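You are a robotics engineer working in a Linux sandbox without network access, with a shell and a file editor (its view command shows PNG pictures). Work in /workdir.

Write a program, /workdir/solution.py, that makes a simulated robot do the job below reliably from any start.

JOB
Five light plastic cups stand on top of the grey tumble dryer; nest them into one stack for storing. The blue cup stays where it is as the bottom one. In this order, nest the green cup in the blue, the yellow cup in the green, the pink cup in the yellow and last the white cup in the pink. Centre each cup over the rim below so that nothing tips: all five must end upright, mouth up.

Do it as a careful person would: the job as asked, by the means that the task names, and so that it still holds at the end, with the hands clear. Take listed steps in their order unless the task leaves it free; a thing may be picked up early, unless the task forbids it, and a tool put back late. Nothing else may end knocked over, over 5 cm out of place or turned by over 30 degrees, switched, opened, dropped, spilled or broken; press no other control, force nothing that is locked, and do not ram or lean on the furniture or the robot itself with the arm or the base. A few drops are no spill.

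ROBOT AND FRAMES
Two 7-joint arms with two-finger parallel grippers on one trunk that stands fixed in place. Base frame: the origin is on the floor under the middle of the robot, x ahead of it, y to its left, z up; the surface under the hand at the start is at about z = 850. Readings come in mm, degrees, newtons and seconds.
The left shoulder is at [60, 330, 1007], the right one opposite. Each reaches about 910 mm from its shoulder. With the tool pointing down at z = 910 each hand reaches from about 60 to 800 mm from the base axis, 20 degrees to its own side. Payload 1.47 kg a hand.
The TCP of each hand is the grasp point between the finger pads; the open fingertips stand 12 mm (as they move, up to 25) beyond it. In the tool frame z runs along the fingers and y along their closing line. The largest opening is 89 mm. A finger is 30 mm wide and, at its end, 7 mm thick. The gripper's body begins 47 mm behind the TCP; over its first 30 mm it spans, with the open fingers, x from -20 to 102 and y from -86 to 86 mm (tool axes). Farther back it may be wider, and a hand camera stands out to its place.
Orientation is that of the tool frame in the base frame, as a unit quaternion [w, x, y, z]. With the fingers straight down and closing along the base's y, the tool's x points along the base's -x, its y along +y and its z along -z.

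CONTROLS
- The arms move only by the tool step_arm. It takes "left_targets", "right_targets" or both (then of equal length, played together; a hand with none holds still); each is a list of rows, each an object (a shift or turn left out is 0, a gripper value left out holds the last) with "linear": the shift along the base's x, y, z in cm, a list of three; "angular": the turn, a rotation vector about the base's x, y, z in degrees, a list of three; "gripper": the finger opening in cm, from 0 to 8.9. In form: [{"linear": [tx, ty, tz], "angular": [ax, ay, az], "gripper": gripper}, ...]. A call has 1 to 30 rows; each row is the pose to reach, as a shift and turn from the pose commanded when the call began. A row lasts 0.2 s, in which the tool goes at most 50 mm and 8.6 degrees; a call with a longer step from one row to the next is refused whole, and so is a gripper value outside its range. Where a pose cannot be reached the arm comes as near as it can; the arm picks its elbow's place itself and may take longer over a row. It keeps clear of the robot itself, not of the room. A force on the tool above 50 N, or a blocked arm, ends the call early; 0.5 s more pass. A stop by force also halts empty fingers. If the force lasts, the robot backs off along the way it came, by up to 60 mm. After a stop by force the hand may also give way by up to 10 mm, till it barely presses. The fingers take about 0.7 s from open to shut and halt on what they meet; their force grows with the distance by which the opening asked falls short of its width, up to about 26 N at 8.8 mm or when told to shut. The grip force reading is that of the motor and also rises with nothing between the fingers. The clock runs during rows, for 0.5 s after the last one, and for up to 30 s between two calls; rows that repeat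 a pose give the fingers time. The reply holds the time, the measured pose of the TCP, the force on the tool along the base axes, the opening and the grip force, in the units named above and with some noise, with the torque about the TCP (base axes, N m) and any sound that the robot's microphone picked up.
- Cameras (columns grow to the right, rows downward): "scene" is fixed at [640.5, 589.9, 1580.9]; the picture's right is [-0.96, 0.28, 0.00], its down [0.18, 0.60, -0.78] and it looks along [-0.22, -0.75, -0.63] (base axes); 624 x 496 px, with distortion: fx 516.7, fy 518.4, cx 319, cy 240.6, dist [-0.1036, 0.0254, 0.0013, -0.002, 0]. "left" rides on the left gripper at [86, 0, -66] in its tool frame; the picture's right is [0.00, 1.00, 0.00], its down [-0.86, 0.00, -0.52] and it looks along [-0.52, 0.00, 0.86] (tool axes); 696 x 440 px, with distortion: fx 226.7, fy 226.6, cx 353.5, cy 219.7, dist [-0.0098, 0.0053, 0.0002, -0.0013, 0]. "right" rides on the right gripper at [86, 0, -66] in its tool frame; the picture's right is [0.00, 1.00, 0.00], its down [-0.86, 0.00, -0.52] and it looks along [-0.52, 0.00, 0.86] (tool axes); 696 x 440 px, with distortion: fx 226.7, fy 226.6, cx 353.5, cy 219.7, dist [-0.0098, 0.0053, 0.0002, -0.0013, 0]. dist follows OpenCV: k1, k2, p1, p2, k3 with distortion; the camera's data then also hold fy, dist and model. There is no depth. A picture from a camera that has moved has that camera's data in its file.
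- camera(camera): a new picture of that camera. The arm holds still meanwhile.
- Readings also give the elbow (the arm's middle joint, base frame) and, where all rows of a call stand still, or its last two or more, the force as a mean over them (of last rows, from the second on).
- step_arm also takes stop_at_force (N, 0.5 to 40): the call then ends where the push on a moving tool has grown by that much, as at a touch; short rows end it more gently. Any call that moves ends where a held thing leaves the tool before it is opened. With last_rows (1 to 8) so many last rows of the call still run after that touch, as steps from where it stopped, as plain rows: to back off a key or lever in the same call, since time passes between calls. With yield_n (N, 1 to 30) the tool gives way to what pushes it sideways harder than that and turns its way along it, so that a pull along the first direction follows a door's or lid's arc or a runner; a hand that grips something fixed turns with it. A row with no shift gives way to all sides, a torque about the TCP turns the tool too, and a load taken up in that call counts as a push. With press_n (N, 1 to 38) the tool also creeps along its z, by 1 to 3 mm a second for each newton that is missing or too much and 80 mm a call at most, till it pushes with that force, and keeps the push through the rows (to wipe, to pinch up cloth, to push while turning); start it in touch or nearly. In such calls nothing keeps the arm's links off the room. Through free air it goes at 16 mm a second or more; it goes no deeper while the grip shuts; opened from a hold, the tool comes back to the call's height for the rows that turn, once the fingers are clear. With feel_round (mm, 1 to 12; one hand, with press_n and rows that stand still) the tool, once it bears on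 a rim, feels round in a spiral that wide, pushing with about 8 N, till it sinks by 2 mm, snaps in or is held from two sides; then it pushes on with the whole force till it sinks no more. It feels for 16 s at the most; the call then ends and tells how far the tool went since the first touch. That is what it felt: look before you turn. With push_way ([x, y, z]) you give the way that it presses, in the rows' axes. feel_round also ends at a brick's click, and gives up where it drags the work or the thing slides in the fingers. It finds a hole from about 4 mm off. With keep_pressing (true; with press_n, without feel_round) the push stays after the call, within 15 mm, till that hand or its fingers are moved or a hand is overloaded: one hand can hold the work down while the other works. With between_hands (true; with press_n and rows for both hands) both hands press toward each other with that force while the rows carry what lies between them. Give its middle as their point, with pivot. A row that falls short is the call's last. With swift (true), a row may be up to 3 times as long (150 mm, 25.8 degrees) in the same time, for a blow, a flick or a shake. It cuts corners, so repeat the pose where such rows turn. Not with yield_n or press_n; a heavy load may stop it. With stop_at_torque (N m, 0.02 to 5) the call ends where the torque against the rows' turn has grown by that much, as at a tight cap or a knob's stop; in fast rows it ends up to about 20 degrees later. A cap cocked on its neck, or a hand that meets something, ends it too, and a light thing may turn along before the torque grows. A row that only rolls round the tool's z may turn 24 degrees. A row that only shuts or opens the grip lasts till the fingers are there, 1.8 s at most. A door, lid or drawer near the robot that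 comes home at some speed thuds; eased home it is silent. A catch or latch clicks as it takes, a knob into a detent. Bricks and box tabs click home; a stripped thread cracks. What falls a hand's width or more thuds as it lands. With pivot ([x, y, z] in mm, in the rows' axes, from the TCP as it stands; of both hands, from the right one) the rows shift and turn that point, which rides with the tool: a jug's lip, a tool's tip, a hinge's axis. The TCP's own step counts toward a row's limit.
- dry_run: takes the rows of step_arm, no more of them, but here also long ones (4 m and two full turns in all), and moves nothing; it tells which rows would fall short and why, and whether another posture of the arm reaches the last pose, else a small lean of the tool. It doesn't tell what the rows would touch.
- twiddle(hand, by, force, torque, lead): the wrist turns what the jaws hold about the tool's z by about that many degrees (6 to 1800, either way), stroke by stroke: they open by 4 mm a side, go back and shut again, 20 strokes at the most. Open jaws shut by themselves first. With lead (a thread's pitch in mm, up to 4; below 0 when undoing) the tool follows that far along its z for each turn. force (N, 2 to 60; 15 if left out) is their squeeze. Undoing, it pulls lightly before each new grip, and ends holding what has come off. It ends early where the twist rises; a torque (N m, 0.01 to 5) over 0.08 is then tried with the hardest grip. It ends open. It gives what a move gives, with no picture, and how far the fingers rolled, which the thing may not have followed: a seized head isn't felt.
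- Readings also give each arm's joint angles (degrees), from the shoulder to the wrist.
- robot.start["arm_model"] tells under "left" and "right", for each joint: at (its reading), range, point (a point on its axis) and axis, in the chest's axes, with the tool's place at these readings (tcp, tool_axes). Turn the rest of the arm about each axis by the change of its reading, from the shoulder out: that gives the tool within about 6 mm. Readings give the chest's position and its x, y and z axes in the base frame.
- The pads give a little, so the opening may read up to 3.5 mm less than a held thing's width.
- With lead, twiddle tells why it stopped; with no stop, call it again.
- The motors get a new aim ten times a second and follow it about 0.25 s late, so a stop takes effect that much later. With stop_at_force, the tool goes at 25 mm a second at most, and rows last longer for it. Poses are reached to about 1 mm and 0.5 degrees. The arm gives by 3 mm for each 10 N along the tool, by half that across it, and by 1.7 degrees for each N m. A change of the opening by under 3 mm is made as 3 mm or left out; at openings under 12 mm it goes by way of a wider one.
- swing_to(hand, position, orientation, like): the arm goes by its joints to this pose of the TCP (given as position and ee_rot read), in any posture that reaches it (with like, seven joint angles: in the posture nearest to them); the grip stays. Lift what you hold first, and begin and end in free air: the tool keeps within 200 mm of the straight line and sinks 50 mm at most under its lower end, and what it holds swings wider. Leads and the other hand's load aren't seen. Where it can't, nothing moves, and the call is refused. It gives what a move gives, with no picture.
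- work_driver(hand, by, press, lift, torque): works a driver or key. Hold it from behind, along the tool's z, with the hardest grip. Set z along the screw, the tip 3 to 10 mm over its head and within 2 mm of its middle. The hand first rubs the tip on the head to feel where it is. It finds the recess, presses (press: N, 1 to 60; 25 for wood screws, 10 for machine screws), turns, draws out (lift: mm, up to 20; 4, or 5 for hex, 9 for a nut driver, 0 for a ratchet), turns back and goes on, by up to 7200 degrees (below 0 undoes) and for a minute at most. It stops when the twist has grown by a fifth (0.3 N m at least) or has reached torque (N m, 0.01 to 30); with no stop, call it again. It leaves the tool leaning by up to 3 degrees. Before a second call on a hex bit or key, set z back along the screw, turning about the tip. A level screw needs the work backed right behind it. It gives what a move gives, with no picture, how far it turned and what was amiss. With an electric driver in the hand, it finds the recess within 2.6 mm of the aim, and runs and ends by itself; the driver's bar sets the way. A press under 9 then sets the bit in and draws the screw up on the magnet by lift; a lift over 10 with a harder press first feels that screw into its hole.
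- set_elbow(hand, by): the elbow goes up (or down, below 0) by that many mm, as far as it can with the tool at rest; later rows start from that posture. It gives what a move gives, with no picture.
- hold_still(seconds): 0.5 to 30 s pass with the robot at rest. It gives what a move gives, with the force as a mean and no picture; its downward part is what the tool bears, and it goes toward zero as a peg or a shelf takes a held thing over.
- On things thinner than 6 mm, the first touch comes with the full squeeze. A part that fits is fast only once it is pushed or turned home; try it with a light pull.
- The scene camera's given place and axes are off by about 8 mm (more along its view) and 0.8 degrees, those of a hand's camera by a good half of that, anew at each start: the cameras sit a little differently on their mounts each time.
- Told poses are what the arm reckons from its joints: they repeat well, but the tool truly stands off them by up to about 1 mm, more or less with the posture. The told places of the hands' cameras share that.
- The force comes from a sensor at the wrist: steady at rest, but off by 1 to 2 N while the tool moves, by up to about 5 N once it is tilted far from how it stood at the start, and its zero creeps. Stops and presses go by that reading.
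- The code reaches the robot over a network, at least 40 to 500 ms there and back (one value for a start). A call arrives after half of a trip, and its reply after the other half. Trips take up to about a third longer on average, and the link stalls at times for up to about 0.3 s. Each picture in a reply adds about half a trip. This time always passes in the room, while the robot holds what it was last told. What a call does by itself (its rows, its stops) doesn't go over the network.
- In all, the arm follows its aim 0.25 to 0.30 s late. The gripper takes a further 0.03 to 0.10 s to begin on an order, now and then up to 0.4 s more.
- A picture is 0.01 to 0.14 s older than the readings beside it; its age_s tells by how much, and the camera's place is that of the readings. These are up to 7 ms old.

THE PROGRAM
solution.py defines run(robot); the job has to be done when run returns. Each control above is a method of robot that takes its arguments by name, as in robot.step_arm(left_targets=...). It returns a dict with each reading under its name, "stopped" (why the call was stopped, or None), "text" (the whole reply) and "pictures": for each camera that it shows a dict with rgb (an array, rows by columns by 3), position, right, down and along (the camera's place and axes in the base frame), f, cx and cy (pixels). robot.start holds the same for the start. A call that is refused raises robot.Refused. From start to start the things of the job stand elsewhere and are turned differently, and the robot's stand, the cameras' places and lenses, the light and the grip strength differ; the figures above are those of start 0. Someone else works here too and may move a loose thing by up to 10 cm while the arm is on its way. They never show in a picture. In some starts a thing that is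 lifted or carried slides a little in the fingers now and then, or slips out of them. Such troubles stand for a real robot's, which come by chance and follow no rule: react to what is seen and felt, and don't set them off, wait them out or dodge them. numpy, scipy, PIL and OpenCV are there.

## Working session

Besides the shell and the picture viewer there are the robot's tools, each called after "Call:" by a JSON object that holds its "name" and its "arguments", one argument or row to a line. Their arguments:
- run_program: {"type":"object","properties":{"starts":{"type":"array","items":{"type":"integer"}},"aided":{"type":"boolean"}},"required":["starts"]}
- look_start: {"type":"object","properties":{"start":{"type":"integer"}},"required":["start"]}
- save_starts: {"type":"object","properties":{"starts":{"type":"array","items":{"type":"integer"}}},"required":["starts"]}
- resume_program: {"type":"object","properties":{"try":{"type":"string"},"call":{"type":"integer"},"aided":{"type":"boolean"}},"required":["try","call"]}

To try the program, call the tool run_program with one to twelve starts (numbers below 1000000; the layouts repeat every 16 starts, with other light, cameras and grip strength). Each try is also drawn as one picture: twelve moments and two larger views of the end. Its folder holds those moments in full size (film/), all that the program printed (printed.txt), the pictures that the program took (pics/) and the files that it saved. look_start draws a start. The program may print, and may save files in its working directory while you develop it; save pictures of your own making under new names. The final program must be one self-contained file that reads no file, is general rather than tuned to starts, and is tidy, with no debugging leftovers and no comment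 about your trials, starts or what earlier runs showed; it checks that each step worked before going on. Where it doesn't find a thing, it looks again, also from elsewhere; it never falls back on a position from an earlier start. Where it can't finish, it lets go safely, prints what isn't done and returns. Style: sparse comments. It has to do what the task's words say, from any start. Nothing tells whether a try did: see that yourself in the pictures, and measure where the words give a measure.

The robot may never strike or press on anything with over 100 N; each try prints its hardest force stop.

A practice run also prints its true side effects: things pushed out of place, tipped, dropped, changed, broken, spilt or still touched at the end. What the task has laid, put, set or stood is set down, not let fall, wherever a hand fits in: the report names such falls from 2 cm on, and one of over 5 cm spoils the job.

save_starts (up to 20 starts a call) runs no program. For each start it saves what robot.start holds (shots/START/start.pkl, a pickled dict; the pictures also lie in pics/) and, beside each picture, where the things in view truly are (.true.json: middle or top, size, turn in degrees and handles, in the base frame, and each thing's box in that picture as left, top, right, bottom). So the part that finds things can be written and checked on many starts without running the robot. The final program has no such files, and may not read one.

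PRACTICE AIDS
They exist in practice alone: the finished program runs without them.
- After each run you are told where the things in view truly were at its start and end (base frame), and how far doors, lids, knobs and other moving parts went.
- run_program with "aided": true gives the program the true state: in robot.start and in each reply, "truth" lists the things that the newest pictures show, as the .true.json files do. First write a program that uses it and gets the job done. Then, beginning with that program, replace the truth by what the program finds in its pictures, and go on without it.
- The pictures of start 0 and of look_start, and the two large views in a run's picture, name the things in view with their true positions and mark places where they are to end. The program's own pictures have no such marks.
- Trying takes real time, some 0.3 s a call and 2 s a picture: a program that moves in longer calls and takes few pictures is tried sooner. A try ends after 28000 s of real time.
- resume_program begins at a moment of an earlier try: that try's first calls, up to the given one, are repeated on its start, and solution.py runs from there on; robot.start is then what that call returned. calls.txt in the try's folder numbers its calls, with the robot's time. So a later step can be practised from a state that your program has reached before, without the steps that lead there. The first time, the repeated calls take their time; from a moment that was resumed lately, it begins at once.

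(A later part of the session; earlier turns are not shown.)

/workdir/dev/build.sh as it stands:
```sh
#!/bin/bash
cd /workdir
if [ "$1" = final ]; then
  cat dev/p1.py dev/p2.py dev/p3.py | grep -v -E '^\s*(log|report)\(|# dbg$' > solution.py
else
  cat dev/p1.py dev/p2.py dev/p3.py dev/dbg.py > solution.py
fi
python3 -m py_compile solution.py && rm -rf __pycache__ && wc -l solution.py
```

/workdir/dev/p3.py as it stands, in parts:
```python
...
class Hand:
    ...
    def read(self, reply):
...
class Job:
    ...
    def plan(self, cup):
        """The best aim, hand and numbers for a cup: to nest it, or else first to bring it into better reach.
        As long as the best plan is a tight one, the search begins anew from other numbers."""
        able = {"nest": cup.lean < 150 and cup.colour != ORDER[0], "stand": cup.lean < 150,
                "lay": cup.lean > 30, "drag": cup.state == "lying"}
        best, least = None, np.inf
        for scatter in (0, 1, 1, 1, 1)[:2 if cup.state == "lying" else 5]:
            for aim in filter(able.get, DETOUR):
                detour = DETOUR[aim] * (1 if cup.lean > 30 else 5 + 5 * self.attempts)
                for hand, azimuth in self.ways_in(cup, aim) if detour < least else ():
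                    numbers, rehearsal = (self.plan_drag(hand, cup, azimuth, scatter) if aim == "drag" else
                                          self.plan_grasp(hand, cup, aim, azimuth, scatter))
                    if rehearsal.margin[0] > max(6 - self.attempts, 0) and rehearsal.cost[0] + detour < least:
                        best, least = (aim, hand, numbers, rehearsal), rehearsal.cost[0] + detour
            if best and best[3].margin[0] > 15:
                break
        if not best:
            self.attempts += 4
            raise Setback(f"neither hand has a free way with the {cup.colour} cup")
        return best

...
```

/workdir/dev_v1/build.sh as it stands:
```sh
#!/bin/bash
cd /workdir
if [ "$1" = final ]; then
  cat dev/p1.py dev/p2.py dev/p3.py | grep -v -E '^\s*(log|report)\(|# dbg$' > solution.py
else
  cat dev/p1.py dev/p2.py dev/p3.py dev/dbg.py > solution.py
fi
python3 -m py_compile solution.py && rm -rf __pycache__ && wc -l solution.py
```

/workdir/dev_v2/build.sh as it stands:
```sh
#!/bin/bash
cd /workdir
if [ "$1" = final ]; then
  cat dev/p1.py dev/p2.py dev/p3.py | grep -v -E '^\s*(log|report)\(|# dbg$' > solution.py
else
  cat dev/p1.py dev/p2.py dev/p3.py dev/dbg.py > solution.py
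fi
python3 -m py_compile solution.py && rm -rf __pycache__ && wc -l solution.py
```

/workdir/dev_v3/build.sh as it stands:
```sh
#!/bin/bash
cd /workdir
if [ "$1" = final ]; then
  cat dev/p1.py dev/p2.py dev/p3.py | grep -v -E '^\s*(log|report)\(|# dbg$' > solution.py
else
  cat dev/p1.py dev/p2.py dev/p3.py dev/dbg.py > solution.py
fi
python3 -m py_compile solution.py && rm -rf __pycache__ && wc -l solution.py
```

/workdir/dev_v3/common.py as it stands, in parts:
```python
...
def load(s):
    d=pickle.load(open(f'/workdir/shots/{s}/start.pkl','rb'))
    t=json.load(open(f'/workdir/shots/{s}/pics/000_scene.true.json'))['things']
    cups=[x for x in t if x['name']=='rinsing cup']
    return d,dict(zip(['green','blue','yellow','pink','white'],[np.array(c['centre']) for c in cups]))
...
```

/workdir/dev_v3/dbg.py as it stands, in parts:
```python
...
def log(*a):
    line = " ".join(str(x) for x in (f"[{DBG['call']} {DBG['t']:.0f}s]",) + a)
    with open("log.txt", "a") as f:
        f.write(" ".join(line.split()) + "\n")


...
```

View /workdir/runs/030_start11/film.png

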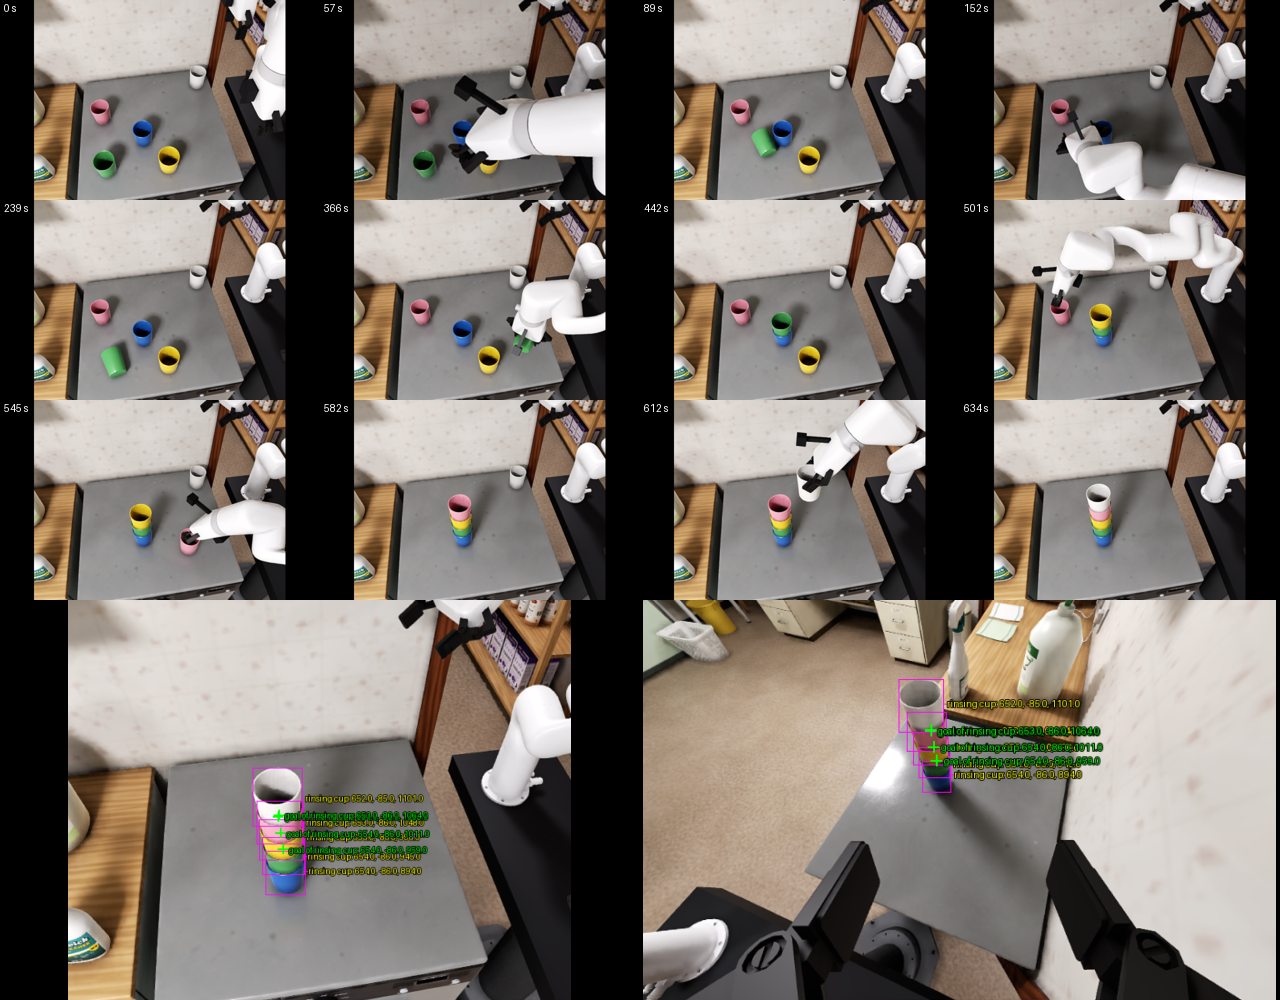

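```bash
cd /workdir && grep -E "plan pink" runs/030_start11/log.txt | cut -c1-220; grep -h "plan pink" runs/01[0-3]_start11/log.txt | cut -c1-220; python3 - <<'E'
import glob,re
for f in sorted(glob.glob('runs/0[1-3]*/log.txt')):
    if f.split('/')[1][:3] in('019','020','021'): continue
    seq=[];lying=False
    for l in open(f):
        if '] obs ' in l: last=l
        if 'gripped' in l:
            w,o=map(float,l.split()[-2:]); lying='L85' in last or 'L86' in last
            seq.append(('L' if lying else 'S')+(f'{o:.0f}' if o<69 else ''))
        if 'SETBACK' in l and 'left the tool' in l: seq[-1]+='!'
        if 'INJECT drop' in l: seq[-1]+='i'
    if any('!' in s or 'L' in s for s in seq): print(f.split('/')[1],' '.join(seq))
E
```

```text
[182 487s] plan pink left nest [ -0.5 5.2 -6.5 21.3 -36.5 68.2 0. 74. -35. 0. 0. 0. 651.5 -84.4] [8017.5] [ 127. 52. -73. 205. 308. -3. 25. -188.] [4.4]
[182 487s] plan pink right nest [ 0.4 -30.7 72.6 -46.9 -7.5 28.9 0. 74. 22.5 0. 0. 0. 651.5 -84.4] [784.1] [ 28. 108. 48. 325. 297. 41. 34. -67.] [5.6]
[182 487s] plan pink left stand [ -0.1 37.4 39.7 34.8 -35.1 69. 0. 74. -40.9 0. 0. 0. 452.9 -10. ] [8082.7] [ 128. 52. -68. 228. 308. -3. 27. -192.] [4.7]
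[182 487s] plan pink right stand [ 0.7 -82.7 33.9 -52.4 -10.4 25.3 0. 74. -8.1 -77.5 -122.2 -6.5 485.4 -75.4] [14.8] [ 28. 46. 45. 235. 297. 25. 33. 34.] [10.4]
[214 536s] plan pink left nest [ -0.1 -1.5 6.6 -29.1 -57.8 31.8 0. 74. -48.3 -9.7 33.8 4.2 652.1 -84.2] [1.9] [250. 47. 31. 201. 308. 34. 48. 39.] [4.7]
[214 536s] plan pink right nest [ 0.5 -10.1 -26.7 -35. 41.6 28.3 0. 74. -13.6 -29.2 28.1 -37.5 652.1 -84.2] [2.] [ 43. 58. 34. 206. 290. 63. 43. 37.] [6.9]
[87 137s] plan pink right nest [ 0.4 -72.3 17.1 1.2 -4.9 61.6 0. -7.7 -62.9 -4.4 14.3 654.7 -87.4] [11.5] [ 31. 59. 31. 212. 301. 131. 29. 29.] [9.6]
013_start50 S! S S! S S S S S! S62 S! S S
013_start51 S! S62 S S S S S
018_start0 Si L62 L S Si
018_start1 Si L62 L S Si L S Si L62 L S Si L S
018_start10 Si L60 L! L!
018_start12 Si L L S Si L62 L S Si L62 L S Si L S
018_start13 S! Li L L S! L S! L64 L! L62 L! L
018_start4 Si L64 L L L L! L! L! L! L! L L
018_start8 Si L62 L S Si L S Si L62 L S Si L62 L S
022_start10 Si L62 L Si L Si L60 L Si L! L
022_start13 Si L Si L! L S! L62i L60 L Si L64 L
022_start2 Si L! L67 L Si L Si L Si L64! L64 L
022_start3 Si L Si L L Si L62 L Si L
022_start4 Si L62 L! L Si L67 L Si L Si L
022_start7 Si L Si L60 L! L! L Si L62! L62 L S! S! Li L
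029_start5 Si L! L68! L61 L Si L Si S S! L62 Li L! L! L
029_start6 Si L S! Li L
029_start9 Si L62 L Si
030_start11 L62! L62! L66 L S S S S
```

```bash
cd /workdir && sed -i 's/            if best and best\[3\].margin\[0\] > 15:/            if least < 20 and best[3].margin[0] > 15:/' dev/p3.py && sed -i 's/As long as the best plan is a tight one, the search/As long as the best plan is tight or roundabout, the search/' dev/p3.py && grep -n "least < 20" dev/p3.py && dev/build.sh
```

```text
469:            if least < 20 and best[3].margin[0] > 15:
1425 solution.py
```

Call:
{"name": "resume_program", "arguments": {
  "try": "029_start15",
  "call": 40,
  "aided": true
}}

```text
start 15: the program ran to its end; ended at 434 s after 191 calls; force stops 0; side effects: cup was pushed out of place; picture: runs/031_start15/film.png
truly, at the start (base frame, mm): rinsing cup middle [725.0, 223.0, 894.0], turned -53.0 degrees; rinsing cup middle [676.0, -37.0, 894.0], turned -145.0 degrees; rinsing cup middle [496.0, -45.0, 894.0], turned 64.0 degrees; rinsing cup middle [834.0, -62.0, 894.0], turned 88.0 degrees; rinsing cup middle [631.0, -242.0, 894.0], turned 30.0 degrees
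truly, at the end (base frame, mm): rinsing cup middle [674.0, -48.0, 945.0], turned -19.0 degrees; rinsing cup middle [674.0, -48.0, 894.0], turned -100.0 degrees; rinsing cup middle [674.0, -48.0, 996.0], turned 41.0 degrees; rinsing cup middle [674.0, -48.0, 1048.0], turned 119.0 degrees; rinsing cup middle [674.0, -48.0, 1100.0], turned 50.0 degrees
truly, parts that move: tumble dryer program dial turns from 0 (shut) to 315 (open) degrees: -0 at the start, -0 to -0 on the way, -0 at the end; tumble dryer power button slides from 0 (shut) to 2 (open) mm: -0 at the start, -0 to -0 on the way, -0 at the end; tumble dryer start button slides from 0 (shut) to 2 (open) mm: -0 at the start, -0 to -0 on the way, -0 at the end; tumble dryer water tank slides from 0 (shut) to 200 (open) mm: 0 at the start, 0 to 0 on the way, 0 at the end
Trying again: the left hand was held up: stopped in row 5 (left hand): the held thing left the tool; the commanded pose is now the measured one.
The five cups are nested.
```

```bash
cd /workdir && grep -E "pressed|find|SETBACK|gripped|carry|set down" runs/031_start15/log.txt | cut -c1-170; rm -rf dev_v3; cp -r dev dev_v3; dev/build.sh && (echo "SEED = 2"; cat dev/inj_drop.py) >> solution.py && python3 -m py_compile solution.py
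```

```text
[5 83s] find green 0.23 (array([550.8, -68.3, 850. ]), 'standing', array([-0., -0., 1.]))
[5 83s] find white 0.9 (array([ 632.9, -240.1, 850. ]), 'standing', array([-0., 0., 1.]))
[25 114s] find green 0.85 (array([578.7, -33.2, 880. ]), 'lying', array([-0.4, -0.9, 0.1]))
[31 162s] pressed [-0.2 -0.7 -2. 0.3 -0.1 0.1]
[48 199s] gripped 73.6 69.2
[49 200s] SETBACK the left hand was held up: stopped in row 5 (left hand): the held thing left the tool; the commanded pose is now the measured one
[57 212s] find green 0.85 (array([643.2, 103.1, 880.1]), 'lying', array([-0.5, -0.9, 0.1]))
[66 237s] gripped 72.5 69.2
[70 239s] carry nest [-95.3 -7.7 -4.4 16.4 673.1 -45.7] [1.6] [ 85. 32. 22. 333. 321. 56. 50. 39.]
[99 292s] gripped 72.5 69.2
[103 294s] carry nest [ 19.4 -28.1 -0.3 -13. 672.6 -46.4] [0.8] [215. 51. 30. 286. 349. 67. 54. 40.]
[132 349s] gripped 73.1 69.2
[136 351s] carry nest [ 75.5 55.9 -63.4 23.3 673.3 -47.5] [1.7] [ 58. 52. 38. 353. 340. 43. 69. 38.]
[167 402s] gripped 73.1 69.2
[171 404s] carry nest [-14. -40.5 33.8 3.6 673.5 -48.1] [2.3] [208. 45. 31. 122. 352. 57. 42. 39.]
1425 solution.py
```

Call:
{"name": "run_program", "arguments": {
  "starts": [6,14,0,1,8,12],
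  "aided": true
}}

```text
start 6: the program ran to its end; ended at 850 s after 375 calls; force stops 0; side effects: cup was dropped, not set down; soap cup was dropped, not set down; picture: runs/032_start6/film.png
truly, at the start (base frame, mm): rinsing cup middle [556.0, 144.0, 894.0], turned 45.0 degrees; rinsing cup middle [736.0, 100.0, 894.0], turned 85.0 degrees; rinsing cup middle [576.0, -226.0, 894.0], turned 172.0 degrees; rinsing cup middle [843.0, 210.0, 894.0], turned -124.0 degrees; rinsing cup middle [834.0, -118.0, 894.0], turned 14.0 degrees; spray bottle trigger middle [650.0, 436.0, 1075.0], turned to -0.0 degrees (shut 0.0, open 20.0)
truly, at the end (base frame, mm): rinsing cup middle [783.0, 87.0, 945.0], turned 92.0 degrees; rinsing cup middle [783.0, 87.0, 894.0], turned 111.0 degrees; rinsing cup middle [783.0, 87.0, 997.0], turned 42.0 degrees; rinsing cup middle [782.0, 87.0, 1048.0], turned 87.0 degrees; rinsing cup middle [782.0, 87.0, 1102.0], turned 2.0 degrees; spray bottle trigger middle [650.0, 436.0, 1075.0], turned to -0.0 degrees (shut 0.0, open 20.0); spray bottle middle [650.0, 400.0, 985.0], turned -90.0 degrees
truly, parts that move: spray bottle trigger turns from 0 (shut) to 20 (open) degrees: -0 at the start, -0 to -0 on the way, -0 at the end; tumble dryer water tank slides from 0 (shut) to 200 (open) mm: 0 at the start, 0 to 0 on the way, 0 at the end; tumble dryer program dial turns from 0 (shut) to 315 (open) degrees: -0 at the start, -0 to -0 on the way, -0 at the end; tumble dryer power button slides from 0 (shut) to 2 (open) mm: -0 at the start, -0 to -0 on the way, -0 at the end; tumble dryer start button slides from 0 (shut) to 2 (open) mm: -0 at the start, -0 to -0 on the way, -0 at the end; refill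 pump slides from 0 (shut) to 30 (open) mm: -0 at the start, -0 to -0 on the way, -0 at the end; tumble dryer drum turns from 0 (shut) to 120 (open) degrees: 0 at the start, 0 to 0 on the way, 0 at the end
Trying again: the left hand was held up: injected drop.
Trying again: the left hand was held up: injected drop.
Trying again: the left hand was held up: injected drop.
Trying again: the left hand was held up: injected drop.
Trying again: the right hand was held up: stopped in row 8 (right hand): the held thing left the tool; the commanded pose is now the measured one.
Trying again: the right hand was held up: stopped in row 5 (right hand): the held thing left the tool; the commanded pose is now the measured one.
The five cups are nested.

start 14: the program ran to its end; ended at 791 s after 359 calls; force stops 0; side effects: none; picture: runs/032_start14/film.png
truly, at the start (base frame, mm): rinsing cup middle [713.0, 184.0, 894.0], turned 40.0 degrees; rinsing cup middle [630.0, -15.0, 894.0], turned -176.0 degrees; rinsing cup middle [489.0, -99.0, 894.0], turned 120.0 degrees; rinsing cup middle [769.0, 19.0, 894.0], turned 55.0 degrees; rinsing cup middle [678.0, -179.0, 894.0], turned -43.0 degrees; tumble dryer start button middle [367.0, -77.0, 760.0], slid to -0.0 (shut 0.0, open 2.0)
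truly, at the end (base frame, mm): rinsing cup middle [630.0, -14.0, 947.0], turned -60.0 degrees; rinsing cup middle [630.0, -13.0, 894.0], turned -177.0 degrees; rinsing cup middle [630.0, -14.0, 998.0], turned 169.0 degrees; rinsing cup middle [630.0, -14.0, 1051.0], turned 30.0 degrees; rinsing cup middle [630.0, -14.0, 1103.0], turned -20.0 degrees
truly, parts that move: tumble dryer start button slides from 0 (shut) to 2 (open) mm: -0 at the start, -0 to -0 on the way, -0 at the end; tumble dryer program dial turns from 0 (shut) to 315 (open) degrees: -0 at the start, -0 to -0 on the way, -0 at the end; tumble dryer water tank slides from 0 (shut) to 200 (open) mm: 0 at the start, 0 to 0 on the way, 0 at the end; spray bottle trigger turns from 0 (shut) to 20 (open) degrees: -0 at the start, -0 to -0 on the way, -0 at the end
Trying again: the left hand was held up: injected drop.
Trying again: the right hand was held up: injected drop.
Trying again: the left hand was held up: injected drop.
Trying again: the right hand was held up: injected drop.
The five cups are nested.

start 0: the program ran to its end; ended at 369 s after 179 calls; force stops 0; side effects: yellow cup tipped; picture: runs/032_start0/film.png
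truly, at the start (base frame, mm): rinsing cup middle [742.0, 68.0, 894.0], turned 51.0 degrees; rinsing cup middle [571.0, 2.0, 894.0], turned -31.0 degrees; rinsing cup middle [421.0, 79.0, 894.0], turned -68.0 degrees; rinsing cup middle [759.0, -212.0, 894.0], turned -115.0 degrees; rinsing cup middle [404.0, -55.0, 894.0], turned -9.0 degrees
truly, at the end (base frame, mm): rinsing cup middle [571.0, 2.0, 946.0], turned 145.0 degrees; rinsing cup middle [571.0, 2.0, 894.0], turned -31.0 degrees; rinsing cup middle [759.0, -212.0, 894.0], turned -115.0 degrees; rinsing cup middle [404.0, -55.0, 894.0], turned -9.0 degrees
truly, parts that move: tumble dryer program dial turns from 0 (shut) to 315 (open) degrees: -0 at the start, -0 to -0 on the way, -0 at the end; tumble dryer power button slides from 0 (shut) to 2 (open) mm: -0 at the start, -0 to -0 on the way, -0 at the end; tumble dryer start button slides from 0 (shut) to 2 (open) mm: -0 at the start, -0 to -0 on the way, -0 at the end; tumble dryer water tank slides from 0 (shut) to 200 (open) mm: 0 at the start, 0 to 0 on the way, 0 at the end; spray bottle trigger turns from 0 (shut) to 20 (open) degrees: -0 at the start, -0 to -0 on the way, -0 at the end
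Trying again: the left hand was held up: injected drop.
Trying again: the right hand was held up: injected drop.
Not done, the yellow cup is not to be found. Not nested: yellow, pink, white.

start 1: the program ran to its end; ended at 431 s after 216 calls; force stops 0; side effects: none; picture: runs/032_start1/film.png
truly, at the start (base frame, mm): rinsing cup middle [658.0, 221.0, 894.0], turned 6.0 degrees; rinsing cup middle [684.0, 3.0, 894.0], turned 92.0 degrees; rinsing cup middle [630.0, -286.0, 894.0], turned -51.0 degrees; rinsing cup middle [785.0, 189.0, 894.0], turned 13.0 degrees; rinsing cup middle [738.0, -277.0, 894.0], turned -180.0 degrees; spray bottle trigger middle [650.0, 437.0, 1075.0], turned to -0.0 degrees (shut 0.0, open 20.0)
truly, at the end (base frame, mm): rinsing cup middle [696.0, -21.0, 946.0], turned -40.0 degrees; rinsing cup middle [696.0, -21.0, 894.0], turned 91.0 degrees; rinsing cup middle [695.0, -20.0, 998.0], turned -22.0 degrees; rinsing cup middle [472.0, -161.0, 44.0], turned 105.0 degrees; rinsing cup middle [738.0, -277.0, 894.0], turned -180.0 degrees; spray bottle trigger middle [650.0, 437.0, 1075.0], turned to -0.0 degrees (shut 0.0, open 20.0); spray bottle middle [650.0, 400.0, 985.0], turned -90.0 degrees
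truly, parts that move: spray bottle trigger turns from 0 (shut) to 20 (open) degrees: -0 at the start, -0 to -0 on the way, -0 at the end; tumble dryer water tank slides from 0 (shut) to 200 (open) mm: 0 at the start, 0 to 0 on the way, 0 at the end; tumble dryer program dial turns from 0 (shut) to 315 (open) degrees: -0 at the start, -0 to -0 on the way, 0 at the end; refill pump slides from 0 (shut) to 30 (open) mm: -0 at the start, -0 to -0 on the way, -0 at the end
Trying again: the left hand was held up: injected drop.
Trying again: the right hand was held up: injected drop.
Trying again: the left hand was held up: injected drop.
Not done, the pink cup is not to be found. Not nested: pink, white.

start 8: the program ran to its end; ended at 526 s after 280 calls; force stops 0; side effects: none; picture: runs/032_start8/film.png
truly, at the start (base frame, mm): rinsing cup middle [540.0, 246.0, 894.0], turned -4.0 degrees; rinsing cup middle [629.0, -5.0, 894.0], turned -136.0 degrees; rinsing cup middle [388.0, 4.0, 894.0], turned -123.0 degrees; rinsing cup middle [883.0, -26.0, 894.0], turned -153.0 degrees; rinsing cup middle [532.0, -161.0, 894.0], turned 156.0 degrees
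truly, at the end (base frame, mm): rinsing cup middle [631.0, -13.0, 945.0], turned -115.0 degrees; rinsing cup middle [631.0, -13.0, 894.0], turned -135.0 degrees; rinsing cup middle [632.0, -13.0, 996.0], turned -90.0 degrees; rinsing cup middle [632.0, -13.0, 1047.0], turned 166.0 degrees; rinsing cup middle [632.0, -13.0, 1101.0], turned -157.0 degrees
truly, parts that move: tumble dryer program dial turns from 0 (shut) to 315 (open) degrees: -0 at the start, -0 to -0 on the way, -0 at the end; tumble dryer water tank slides from 0 (shut) to 200 (open) mm: 0 at the start, 0 to 0 on the way, 0 at the end; spray bottle trigger turns from 0 (shut) to 20 (open) degrees: -0 at the start, -0 to -0 on the way, -0 at the end
Trying again: the left hand was held up: injected drop.
Trying again: the left hand was held up: injected drop.
Trying again: the right hand was held up: injected drop.
Trying again: the left hand was held up: injected drop.
The five cups are nested.

start 12: the program ran to its end; ended at 686 s after 315 calls; force stops 0; side effects: none; picture: runs/032_start12/film.png
truly, at the start (base frame, mm): rinsing cup middle [542.0, 139.0, 894.0], turned 93.0 degrees; rinsing cup middle [626.0, 1.0, 894.0], turned -26.0 degrees; rinsing cup middle [371.0, -29.0, 894.0], turned 39.0 degrees; rinsing cup middle [824.0, 78.0, 894.0], turned 103.0 degrees; rinsing cup middle [530.0, -197.0, 894.0], turned 24.0 degrees; tumble dryer program dial middle [474.0, 183.0, 776.0], turned to -0.0 degrees (shut 0.0, open 315.0); tumble dryer power button middle [370.0, 68.0, 760.0], slid to -0.0 (shut 0.0, open 2.0); tumble dryer start button middle [296.0, -6.0, 760.0], slid to -0.0 (shut 0.0, open 2.0)
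truly, at the end (base frame, mm): rinsing cup middle [626.0, 1.0, 946.0], turned 82.0 degrees; rinsing cup middle [626.0, 1.0, 894.0], turned -26.0 degrees; rinsing cup middle [626.0, 1.0, 997.0], turned -29.0 degrees; rinsing cup middle [626.0, 2.0, 1050.0], turned 135.0 degrees; rinsing cup middle [626.0, 2.0, 1104.0], turned -6.0 degrees
truly, parts that move: tumble dryer program dial turns from 0 (shut) to 315 (open) degrees: -0 at the start, -0 to -0 on the way, -0 at the end; tumble dryer power button slides from 0 (shut) to 2 (open) mm: -0 at the start, -0 to -0 on the way, -0 at the end; tumble dryer start button slides from 0 (shut) to 2 (open) mm: -0 at the start, -0 to -0 on the way, -0 at the end; tumble dryer water tank slides from 0 (shut) to 200 (open) mm: 0 at the start, 0 to 0 on the way, 0 at the end; spray bottle trigger turns from 0 (shut) to 20 (open) degrees: -0 at the start, -0 to -0 on the way, -0 at the end; refill pump slides from 0 (shut) to 30 (open) mm: -0 at the start, -0 to -0 on the way, -0 at the end
Trying again: the left hand was held up: injected drop.
Trying again: the right hand was held up: injected drop.
Trying again: the left hand was held up: injected drop.
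Trying again: neither hand has a free way with the pink cup.
Trying again: neither hand has a free way with the pink cup.
Trying again: the right hand was held up: injected drop.
The five cups are nested.
```

```bash
cd /workdir && python3 - <<'E'
import pickle,glob,numpy as np,re
for run in ('032_start6','032_start1'):
    prev=None; L=open(f'runs/{run}/log.txt').read().splitlines()
    for f in sorted(glob.glob(f'runs/{run}/obs*.pkl')):
        d=pickle.load(open(f,'rb')); b=[c for c in d['cups'] if c['colour']=='blue'][0]['foot']
        if prev is None or np.linalg.norm(b-prev)>3: print(run,f[-6:-4],b.round())
        prev=b
E
grep -E "INJECT|pressed|find|SETBACK|gripped|carry|set down|depth|count| obs " runs/032_start6/log.txt | sed -E 's/(obs [0-9]+).*/\1/' | cut -c1-150 | tr '\n' ';' | cut -c1-6000; echo; for s in 0 1; do grep -E "INJECT|carry" runs/032_start$s/log.txt | cut -c1-150; done; echo; grep -E "INJECT|find pink|plan pink|SETBACK" runs/032_start12/log.txt | cut -c1-200 | sed -n '8,60p'
```

```text
032_start6 01 [734.  98. 850.]
032_start6 06 [758.  88. 850.]
032_start6 17 [779.  88. 850.]
032_start1 01 [685.   4. 850.]
032_start1 06 [692. -10. 850.]
032_start1 33 [696. -19. 850.]
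[0 0s] find white 0.77 (array([ 833.1, -114.9, 850. ]), 'standing', array([-0., 0., 1.]));[17 44s] obs 1;[20 44s] obs 2;[24 54s] obs 3;[26 58s] obs 4;[29 64s] gripped 72.8 69.2;[33 66s] obs 5;[33 66s] carry nest [-16.3 -8.8 13.3 -6.1 734.4 98.2] [0.5] [ 48. 47. 36. 360. 350. 49. 61. 39.];[35 71s] INJECT drop green [650.7 124.5 965.5];[35 71s] SETBACK the left hand was held up: injected drop;[43 81s] find blue 0.77 (array([758.3, 87.6, 850. ]), 'standing', array([0., 0., 1.]));[43 81s] find green 0.95 (array([632.8, 120.4, 880. ]), 'lying', array([ 0.9, -0.3, 0.1]));[43 81s] obs 6;[49 118s] obs 7;[51 121s] obs 8;[54 128s] gripped 73.2 69.2;[58 130s] obs 9;[58 130s] carry nest [ -15. -108.7 23. 38.8 758.3 87.6] [3.1] [ 90. 49. 22. 89. 351. 32. 46. 29.];[63 137s] obs 10;[68 142s] obs 11;[70 150s] depth 36.1 True;[78 162s] obs 12;[78 162s] count green [-0.9 -2.5 -1.3] 1.3;[78 162s] obs 13;[82 175s] obs 14;[84 179s] obs 15;[87 185s] gripped 73.2 69.2;[91 187s] obs 16;[91 187s] carry nest [ -6.9 12.7 0.7 0.8 757.4 86.7] [1.1] [ 71. 44. 31. 137. 355. 50. 73. 40.];[93 194s] INJECT drop yellow [ 667.2 94.7 1025.6];[93 194s] SETBACK the left hand was held up: injected drop;[101 204s] find green 0.9 (array([778.8, 88. , 901.1]), 'nested', array([0., 0., 1.]));[101 204s] find yellow 0.95 (array([612.4, -13.1, 880.1]), 'lying', array([ 0.5, -0.8, 0.1]));[101 204s] obs 17;[105 220s] obs 18;[107 224s] obs 19;[110 231s] gripped 73.5 69.2;[114 232s] obs 20;[114 232s] carry nest [-13.9 17.5 40.6 -17.7 778.8 88. ] [0.7] [ 93. 32. 31. 85. 339. 24. 44. 39.];[119 240s] obs 21;[124 245s] obs 22;[126 252s] depth 37.0 True;[134 264s] obs 23;[134 264s] count yellow [ 0.6 0.6 -0.7] 1.1;[134 264s] obs 24;[143 300s] obs 25;[145 304s] obs 26;[148 310s] gripped 73.2 69.2;[152 313s] obs 27;[152 313s] carry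 nest [ -9.8 10.2 23.7 -195.2 778.9 88.4] [12.2] [ 32. 83. 23. 333. 348. 12. 51. 38.];[154 319s] INJECT drop pink [ 733.4 143. 1094.7];[154 319s] SETBACK the left hand was held up: injected drop;[162 329s] find pink 0.87 (array([828. , 221.8, 880.1]), 'lying', array([ 1. , -0.1, 0.1]));[162 329s] obs 28;[168 363s] obs 29;[170 373s] pressed [ 0.2 0.5 -0.7 -0.3 0.1 0.2];[182 393s] obs 30;[187 407s] obs 31;[189 410s] obs 32;[192 417s] gripped 73.2 69.2;[196 419s] obs 33;[196 419s] carry nest [ -0.4 -15.9 12.3 -97. 780.4 86. ] [3.1] [ 47. 64. 22. 267. 301. 88. 49. 32.];[201 426s] obs 34;[206 431s] obs 35;[208 438s] depth 36.0 False;[219 454s] obs 36;[219 454s] count pink [ 0.5 -0.7 -1.9] 0.7;[219 454s] obs 37;[223 492s] obs 38;[225 496s] obs 39;[228 502s] gripped 73.5 69.2;[232 504s] obs 40;[232 504s] carry nest [ 15.3 -35.1 9. -3.7 780.6 85.5] [2.5] [164. 45. 44. 159. 334. 44. 57. 24.];[234 512s] INJECT drop white [ 655.8 45.6 1119.1];[234 512s] SETBACK the left hand was held up: injected drop;[247 526s] find white 0.94 (array([787.1, -7.2, 880. ]), 'lying', array([ 0.9, -0.3, 0.1]));[247 526s] obs 41;[253 566s] obs 42;[255 576s] pressed [ 0.3 1.4 -2.3 0.2 0.2 0.4];[263 592s] find white 0.94 (array([801.7, -34.5, 880. ]), 'lying', array([ 0.9, -0.3, 0.1]));[263 592s] obs 43;[267 630s] obs 44;[269 634s] obs 45;[272 640s] gripped 65.7 61.6;[276 642s] obs 46;[276 642s] carry lay [ -76.3 3.7 2.8 -7.4 663.2 -129.4] [0.] [215. 32. 55. 228. 307. 35. 66. 37.];[277 646s] SETBACK the right hand was held up: stopped in row 8 (right hand): the held thing left the tool; the commanded pose is now the measured one;[285 658s] find white 0.94 (array([761.2, -35. , 880. ]), 'lying', array([ 0.8, -0.6, 0.1]));[285 658s] obs 47;[291 698s] obs 48;[293 702s] obs 49;[296 708s] gripped 66.3 61.9;[300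 710s] obs 50;[300 710s] carry lay [ -72.4 6.5 -0.9 -4.9 654.6 -116. ] [0.] [268. 32. 67. 241. 306. 35. 66. 38.];[305 716s] obs 51;[308 722s] set down [ 0.3 0.1 -1.3];[316 735s] obs 52;[320 746s] obs 53;[322 750s] obs 54;[325 757s] gripped 73.5 69.2;[329 759s] obs 55;[329 759s] carry nest [ 0.7 19.4 35.8 26.4 779.8 85.9] [2.2] [146. 41. 33. 69. 337. 33. 59. 39.];[330 761s] SETBACK the right hand was held up: stopped in row 5 (right hand): the held thing left the tool; the commanded pose is now the measured one;[340 775s] find white 0.92 (array([ 663.6, -149.3, 880.1]), 'lying', array([ 0.2, -1. , 0.1]));[340 775s] obs 56;[346 804s] obs 57;[348 808s] obs 58;[351 815s] gripped 72.5 69.2;[355 816s] obs 59;[355 816s] carry nest [ 0.5 6.3 26.4 31.3 779.9 85.9] [2.4] [145. 45. 33. 68. 345. 23. 58. 38.];[360 825s] obs 60;[365 830s] obs 61;[367 838s] depth 35.0 True;[375 849s] obs 62;[375 849s] count white [ 0.9 -0.1 0.3] 1.2;

[38 68s] carry nest [-114.6 19.5 -17.7 -12.3 570.5 2.7] [1.] [186. 48. 32. 239. 302. 46. 71. 40.]
[39 71s] INJECT drop green [701.6 61.7 917.9]
[79 194s] carry lay [ -84.6 -2.8 -3.4 -9.9 531.7 -108.6] [0.] [ 45. 32. 32. 201. 308. 81. 49. 40.]
[111 242s] carry nest [ 57.7 18.5 -29.4 -22.3 570.6 2.6] [0.3] [ 58. 36. 41. 184. 256. 170. 30. 38.]
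[144 291s] carry nest [ 10.3 -40.1 8.8 65.3 570.3 2.3] [1.3] [ 57. 78. 32. 138. 298. 60. 43. 40.]
[145 293s] INJECT drop yellow [428.8 44.5 962.4]
[36 71s] carry nest [-12.2 -8.1 10.9 -2.6 684.8 4. ] [0.9] [ 68. 44. 31. 228. 356. 84. 68. 39.]
[37 75s] INJECT drop green [615.6 114.5 910.8]
[58 134s] carry lay [-147.9 -173.2 74.3 3.9 686.1 149.7] [3.8] [ 44. 32. 28. 263. 297. 47. 38. 37.]
[87 188s] carry nest [-45.1 -19.8 -43.9 26.2 692. -10.6] [0.6] [ 47. 40. 44. 301. 344. 94. 36. 37.]
[120 242s] carry nest [ 44.6 -0.4 -5.5 -0.6 692. -11.4] [1.] [276. 44. 31. 306. 347. 41. 63. 39.]
[121 245s] INJECT drop yellow [ 633.1 -165.1 909.8]
[142 304s] carry nest [ 83.1 -18.3 -75.1 -36.2 691.9 -11.5] [2.2] [312. 48. 22. 372. 332. 93. 45. 34.]
[181 367s] carry nest [-49. -20.3 11.8 -1.8 690.8 -12.6] [1.6] [ 66. 44. 31. 258. 343. 42. 56. 37.]
[183 374s] INJECT drop pink [ 633.8 63.1 1069. ]

[145 284s] SETBACK the left hand was held up: injected drop
[153 296s] find pink 0.91 (array([865.3, 94. , 880.1]), 'lying', array([1. , 0.2, 0.1]))
[153 296s] plan pink left nest [ -0.5 -74.3 -49. -116.8 9.6 7. -24.4 74. -30. 0. 0. 0. 626.7 3. ] [721541.4] [ 128. 96. 95. 358. 147. 5. -26. -2881.] [4.7]
[153 296s] plan pink left stand [ -0.5 -32.3 -48.6 -99.8 9.6 -14.2 -23.5 74. -40.2 0. 0. 0. 472.4 -18.5] [1146795.] [ 142. 127. 101. 364. 133. 3. -21. -3619.] [4.2]
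[153 296s] plan pink left stand [ 0.6 -39.6 -70.8 -75.2 -170.4 38. 34.9 74. -40.2 0. 0. 0. 472.4 -18.5] [1839958.8] [ 29. 175. 170. 312. 102. 2. -25. -4721.] [7.]
[153 296s] plan pink left lay [ 0.8 -104.1 -13.6 -23.9 9.6 69.1 -18. 51.3 40.3 36.1 150.8 -120.9 436.3 -11.6] [79.1] [ 52. 1. 8. 94. 197. 16. 17. -1.] [14.3]
[153 296s] plan pink left lay [ 0.4 -53.2 -76.3 -31.5 -170.4 25.4 35. 10. -40.2 0. 0. 0. 472.4 -18.5] [1423153.1] [ 61. 118. 119. 346. 110. -2. -15. -4113.] [5.4]
[153 296s] plan pink left drag [ -0.1 9.4 -30.7 -21.8 9.6 59.6 -18.5 -159.3 71.7] [36025.9] [ 72. 63. -40. 302. 211. -1. -142. -645.] [7.2]
[153 296s] plan pink left drag [ 0.1 -107.3 -14.3 -127.5 -170.4 -39.7 19.7 -194.5 -65.1] [161474.] [ 134. 44. -27. 247. 94. -3. -17. -1819.] [8.7]
[153 296s] plan pink left nest [ -0.3 -14.5 -3. 61.1 9.6 7. -35. 74. -30. 0. 0. 0. 626.7 3. ] [770544.7] [ 110. 109. 106. 388. 165. -2. -21. -2840.] [3.5]
[153 296s] plan pink left stand [ 0.1 -51.5 76. -46. 9.6 -14.1 -34.7 74. -40.2 0. 0. 0. 472.4 -18.5] [1136001.9] [ 101. 101. 127. 427. 119. 3. -25. -3610.] [4.]
[153 296s] plan pink left stand [ 0.9 2.1 28.1 -47.6 -170.4 38. 31.9 74. -40.2 0. 0. 0. 472.4 -18.5] [1914173.5] [ 66. 110. 131. 387. 115. -0. -5. -4850.] [5.1]
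[153 296s] plan pink left lay [ 0.8 -50.3 2.8 -87.9 9.6 68.6 -17.9 77.8 50.8 -15.4 170.6 70. 431.3 -46.6] [47.6] [ 55. 1. 8. 85. 197. 17. 17. 31.] [14.5]
[153 296s] plan pink left lay [ -1.1 -31.5 81.7 -6. -170.4 -45. 17.3 46.6 -40.2 0. 0. 0. 472.4 -18.5] [516792.9] [ 121. 21. 55. 337. 51. 4. -39. -3283.] [7.3]
[153 296s] plan pink left drag [ -0.8 -59.1 43.2 -70.2 9.6 59.7 -19.9 -151.8 249.4] [20913.6] [ 5. 71. 10. 337. 213. 0. -74. -495.] [6.8]
[153 296s] plan pink left drag [ 0.2 -145.3 65.3 -207.6 -170.4 -40. 20. -115.2 14.8] [199745.2] [ 121. 49. 53. 359. 143. -3. -61. -1993.] [6.6]
[153 296s] SETBACK neither hand has a free way with the pink cup
[156 296s] plan pink left nest [ -0. 35.8 25.2 -237.2 9.5 6.7 -35. 74. -30. 0. 0. 0. 626.6 3.1] [609296.3] [ 69. 41. 125. 416. 186. -3. -9. -2648.] [5.3]
[156 296s] plan pink left stand [ -0.3 -72.3 1.1 -174.3 9.5 -15.1 -31.7 74. -40.2 0. 0. 0. 472.4 -18.5] [1028461.9] [ 51. 89. 150. 399. 178. 8. -10. -3501.] [4.8]
[156 296s] plan pink left stand [ 0.7 -17.5 -34.9 -105.7 -170.5 38.1 34.8 74. -40.2 0. 0. 0. 472.4 -18.5] [1704394.] [ 44. 134. 116. 360. 116. 5. -20. -4500.] [6.6]
[156 296s] plan pink left lay [ -1. -7.6 173.2 -35.6 9.5 67.9 -19.1 67.8 48.4 -36.5 136.8 -58.2 425.9 -52.8] [53.] [ 53. -0. 12. 81. 213. 17. 7. 29.] [14.2]
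[156 296s] plan pink left lay [ 0.2 -34.1 44.6 -64. -170.5 -41.5 30.4 49.4 -40.2 0. 0. 0. 472.4 -18.5] [194084.3] [ 93. 20. 76. 378. 78. 3. -21. -1678.] [5.5]
[156 296s] plan pink left drag [ -0.5 -30.2 71.9 -69.3 9.5 60. -20. -127.5 75.9] [16931.3] [ 71. 71. 1. 337. 214. -2. -55. -434.] [5.9]
[156 296s] plan pink left drag [ -0.1 -151.5 56. -141.9 -170.5 -40. 19.9 -79.3 90.6] [180585.3] [ 65. 62. 80. 352. 92. -3. -36. -1902.] [5.6]
[156 296s] plan pink left nest [ -0.6 -36.9 48.4 -161.3 9.5 6.6 -31.9 74. -30. 0. 0. 0. 626.6 3.1] [781878.4] [ 76. 40. 112. 420. 162. -0. -6. -3056.] [5.1]
[156 296s] plan pink left stand [ -0.1 -70.8 69. -62.7 9.5 -14. -35. 74. -40.2 0. 0. 0. 472.4 -18.5] [1089754.7] [ 96. 83. 127. 427. 113. 8. -24. -3538.] [4.2]
[156 296s] plan pink left stand [ 0.3 -73.7 -102.2 -85.4 -170.5 38. 35. 74. -40.2 0. 0. 0. 472.4 -18.5] [1826228.] [ 29. 172. 170. 317. 100. -3. -27. -4747.] [5.9]
[156 296s] plan pink left lay [ -0.8 19.4 177.2 -42.1 9.5 69.6 -18.6 27.8 43.2 -35.5 162.9 30.9 434.3 -24.2] [58.5] [ 36. 0. 7. 90. 213. 17. 13. 27.] [14.4]
[156 296s] plan pink left lay [ 0.1 -39.5 -1.9 -198.2 -170.5 -44. 31.8 56.7 -40.2 0. 0. 0. 472.4 -18.5] [63896.5] [ 98. 27. 59. 355. 119. -3. -5. -701.] [5.5]
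[156 296s] plan pink left drag [ -0.4 -29. 84.5 -11.4 9.5 60. -20. -193.4 61.2] [19646.5] [ 72. 70. -0. 314. 213. -3. -55. -492.] [6.6]
[156 296s] plan pink left drag [ -0.1 -168.4 72.8 -72. -170.5 -40. 19.2 -92.9 132.5] [168732.5] [ 43. 37. 69. 369. 73. -3. -17. -2262.] [8.2]
[156 296s] SETBACK neither hand has a free way with the pink cup
[159 296s] plan pink left nest [ -0.6 -70.3 20.1 -45.1 9.6 6.9 -35. 74. -30. 0. 0. 0. 626.5 3.2] [819488.6] [ 59. 60. 118. 410. 163. -2. -3. -3105.] [4.6]
[159 296s] plan pink left stand [ -0.3 -22.2 -26.5 -51.1 9.6 -14.2 -35. 74. -40.2 0. 0. 0. 472.4 -18.5] [1203676.4] [ 138. 56. 67. 377. 125. 0. -16. -3663.] [5.3]
[159 296s] plan pink left stand [ 0.7 -103.3 -24.8 -74.6 -170.4 39. 35. 74. -40.2 0. 0. 0. 472.4 -18.5] [1626834.9] [ 49. 111. 141. 396. 121. 1. -5. -4502.] [5.2]
[159 296s] plan pink left lay [ 1. -76.3 -8.8 -122.7 9.6 66.1 -17.7 49.8 57.8 -64.8 178.1 21.2 446.3 -41.2] [38.5] [ 56. 2. 13. 85. 193. 20. 15. 30.] [15.3]
[159 296s] plan pink left lay [ 0.6 -43.5 -35.9 -44.7 -170.4 -34.9 34.3 28.6 -40.2 0. 0. 0. 472.4 -18.5] [356639.2] [ 132. -74. 59. 307. 85. 2. -89. -2223.] [6.6]
[159 296s] plan pink left drag [ 0.5 -42.7 16.4 6.2 9.6 59.2 -19.6 -186.4 -5.5] [20505.9] [ 63. -7. -42. 237. 203. -3. -100. -613.] [8.6]
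[159 296s] plan pink left drag [ -0. -155.5 60.4 -130.1 -170.4 -39.5 20. -124.7 13.8] [143936.2] [ 129. 67. 51. 351. 71. -3. -17. -1744.] [6.4]
[159 296s] plan pink left nest [ -0.6 -170.5 -102.1 -128.9 9.6 6.8 -34.8 74. -30. 0. 0. 0. 626.5 3.2] [642820.3] [ 120. 64. 92. 295. 158. 4. -27. -2752.] [5.6]
[159 296s] plan pink left stand [ -0.3 39. 44.5 30.7 9.6 -14.7 -16.6 74. -40.2 0. 0. 0. 472.4 -18.5] [1306800.6] [ 160. 130. 101. 382. 174. 7. -37. -3774.] [3.7]
[159 296s] plan pink left stand [ 1. -139.8 -58.6 -151.4 -170.4 40.1 31.3 74. -40.2 0. 0. 0. 472.4 -18.5] [1608841.7] [ 91. 87. 117. 373. 98. 2. -13. -4498.] [6.6]
[159 296s] plan pink left lay [ -0.9 65. 62. -163.5 9.6 67.9 -18.9 42.4 57.8 -3.9 198.1 -115.9 438.1 -45.2] [49.9] [ 51. 0. 11. 74. 214. 16. 11. 34.] [13.8]
[159 296s] plan pink left lay [ 0.1 -103.5 -118.9 1.5 -170.4 -26.6 34. 12.5 -40.2 0. 0. 0. 472.4 -18.5] [343117.1] [ 92. 4. 66. 304. 113. -3. -9. -1837.] [6.3]
[159 296s] plan pink left drag [ 1.4 -2. -52.4 -50.2 9.6 59.8 -20. -198. 170.9] [20777.9] [ 74. 28. -4. 326. 182. -2. -86. -520.] [8.4]
[159 296s] plan pink left drag [ 0. -28.7 33.6 -127.3 -170.4 -39.1 19.4 -89.3 240.1] [383805.3] [ -21. 25. 78. 384. 103. -3. -9. -2856.] [7.2]
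[194 438s] plan pink left nest [ 0. -6.7 2.9 -37.6 55.8 -3.3 -0.2 74. 18.7 -1.4 6.1 19.4 626.3 3.2] [1.3] [289. 35. 32. 111. 291. 83. 46. 39.] [6.5]
[194 438s] plan pink right nest [ -0.2 -0.8 6. -61.3 55.8 -1.5 2.5 74. 21.9 -28.9 45.9 -21.7 626.3 3.2] [1.5] [218. 34. 30. 203. 274. 113. 29. 36.] [7.4]
[241 531s] INJECT drop white [ 551.1 -132.3 942.7]
[241 531s] SETBACK the right hand was held up: injected drop
```

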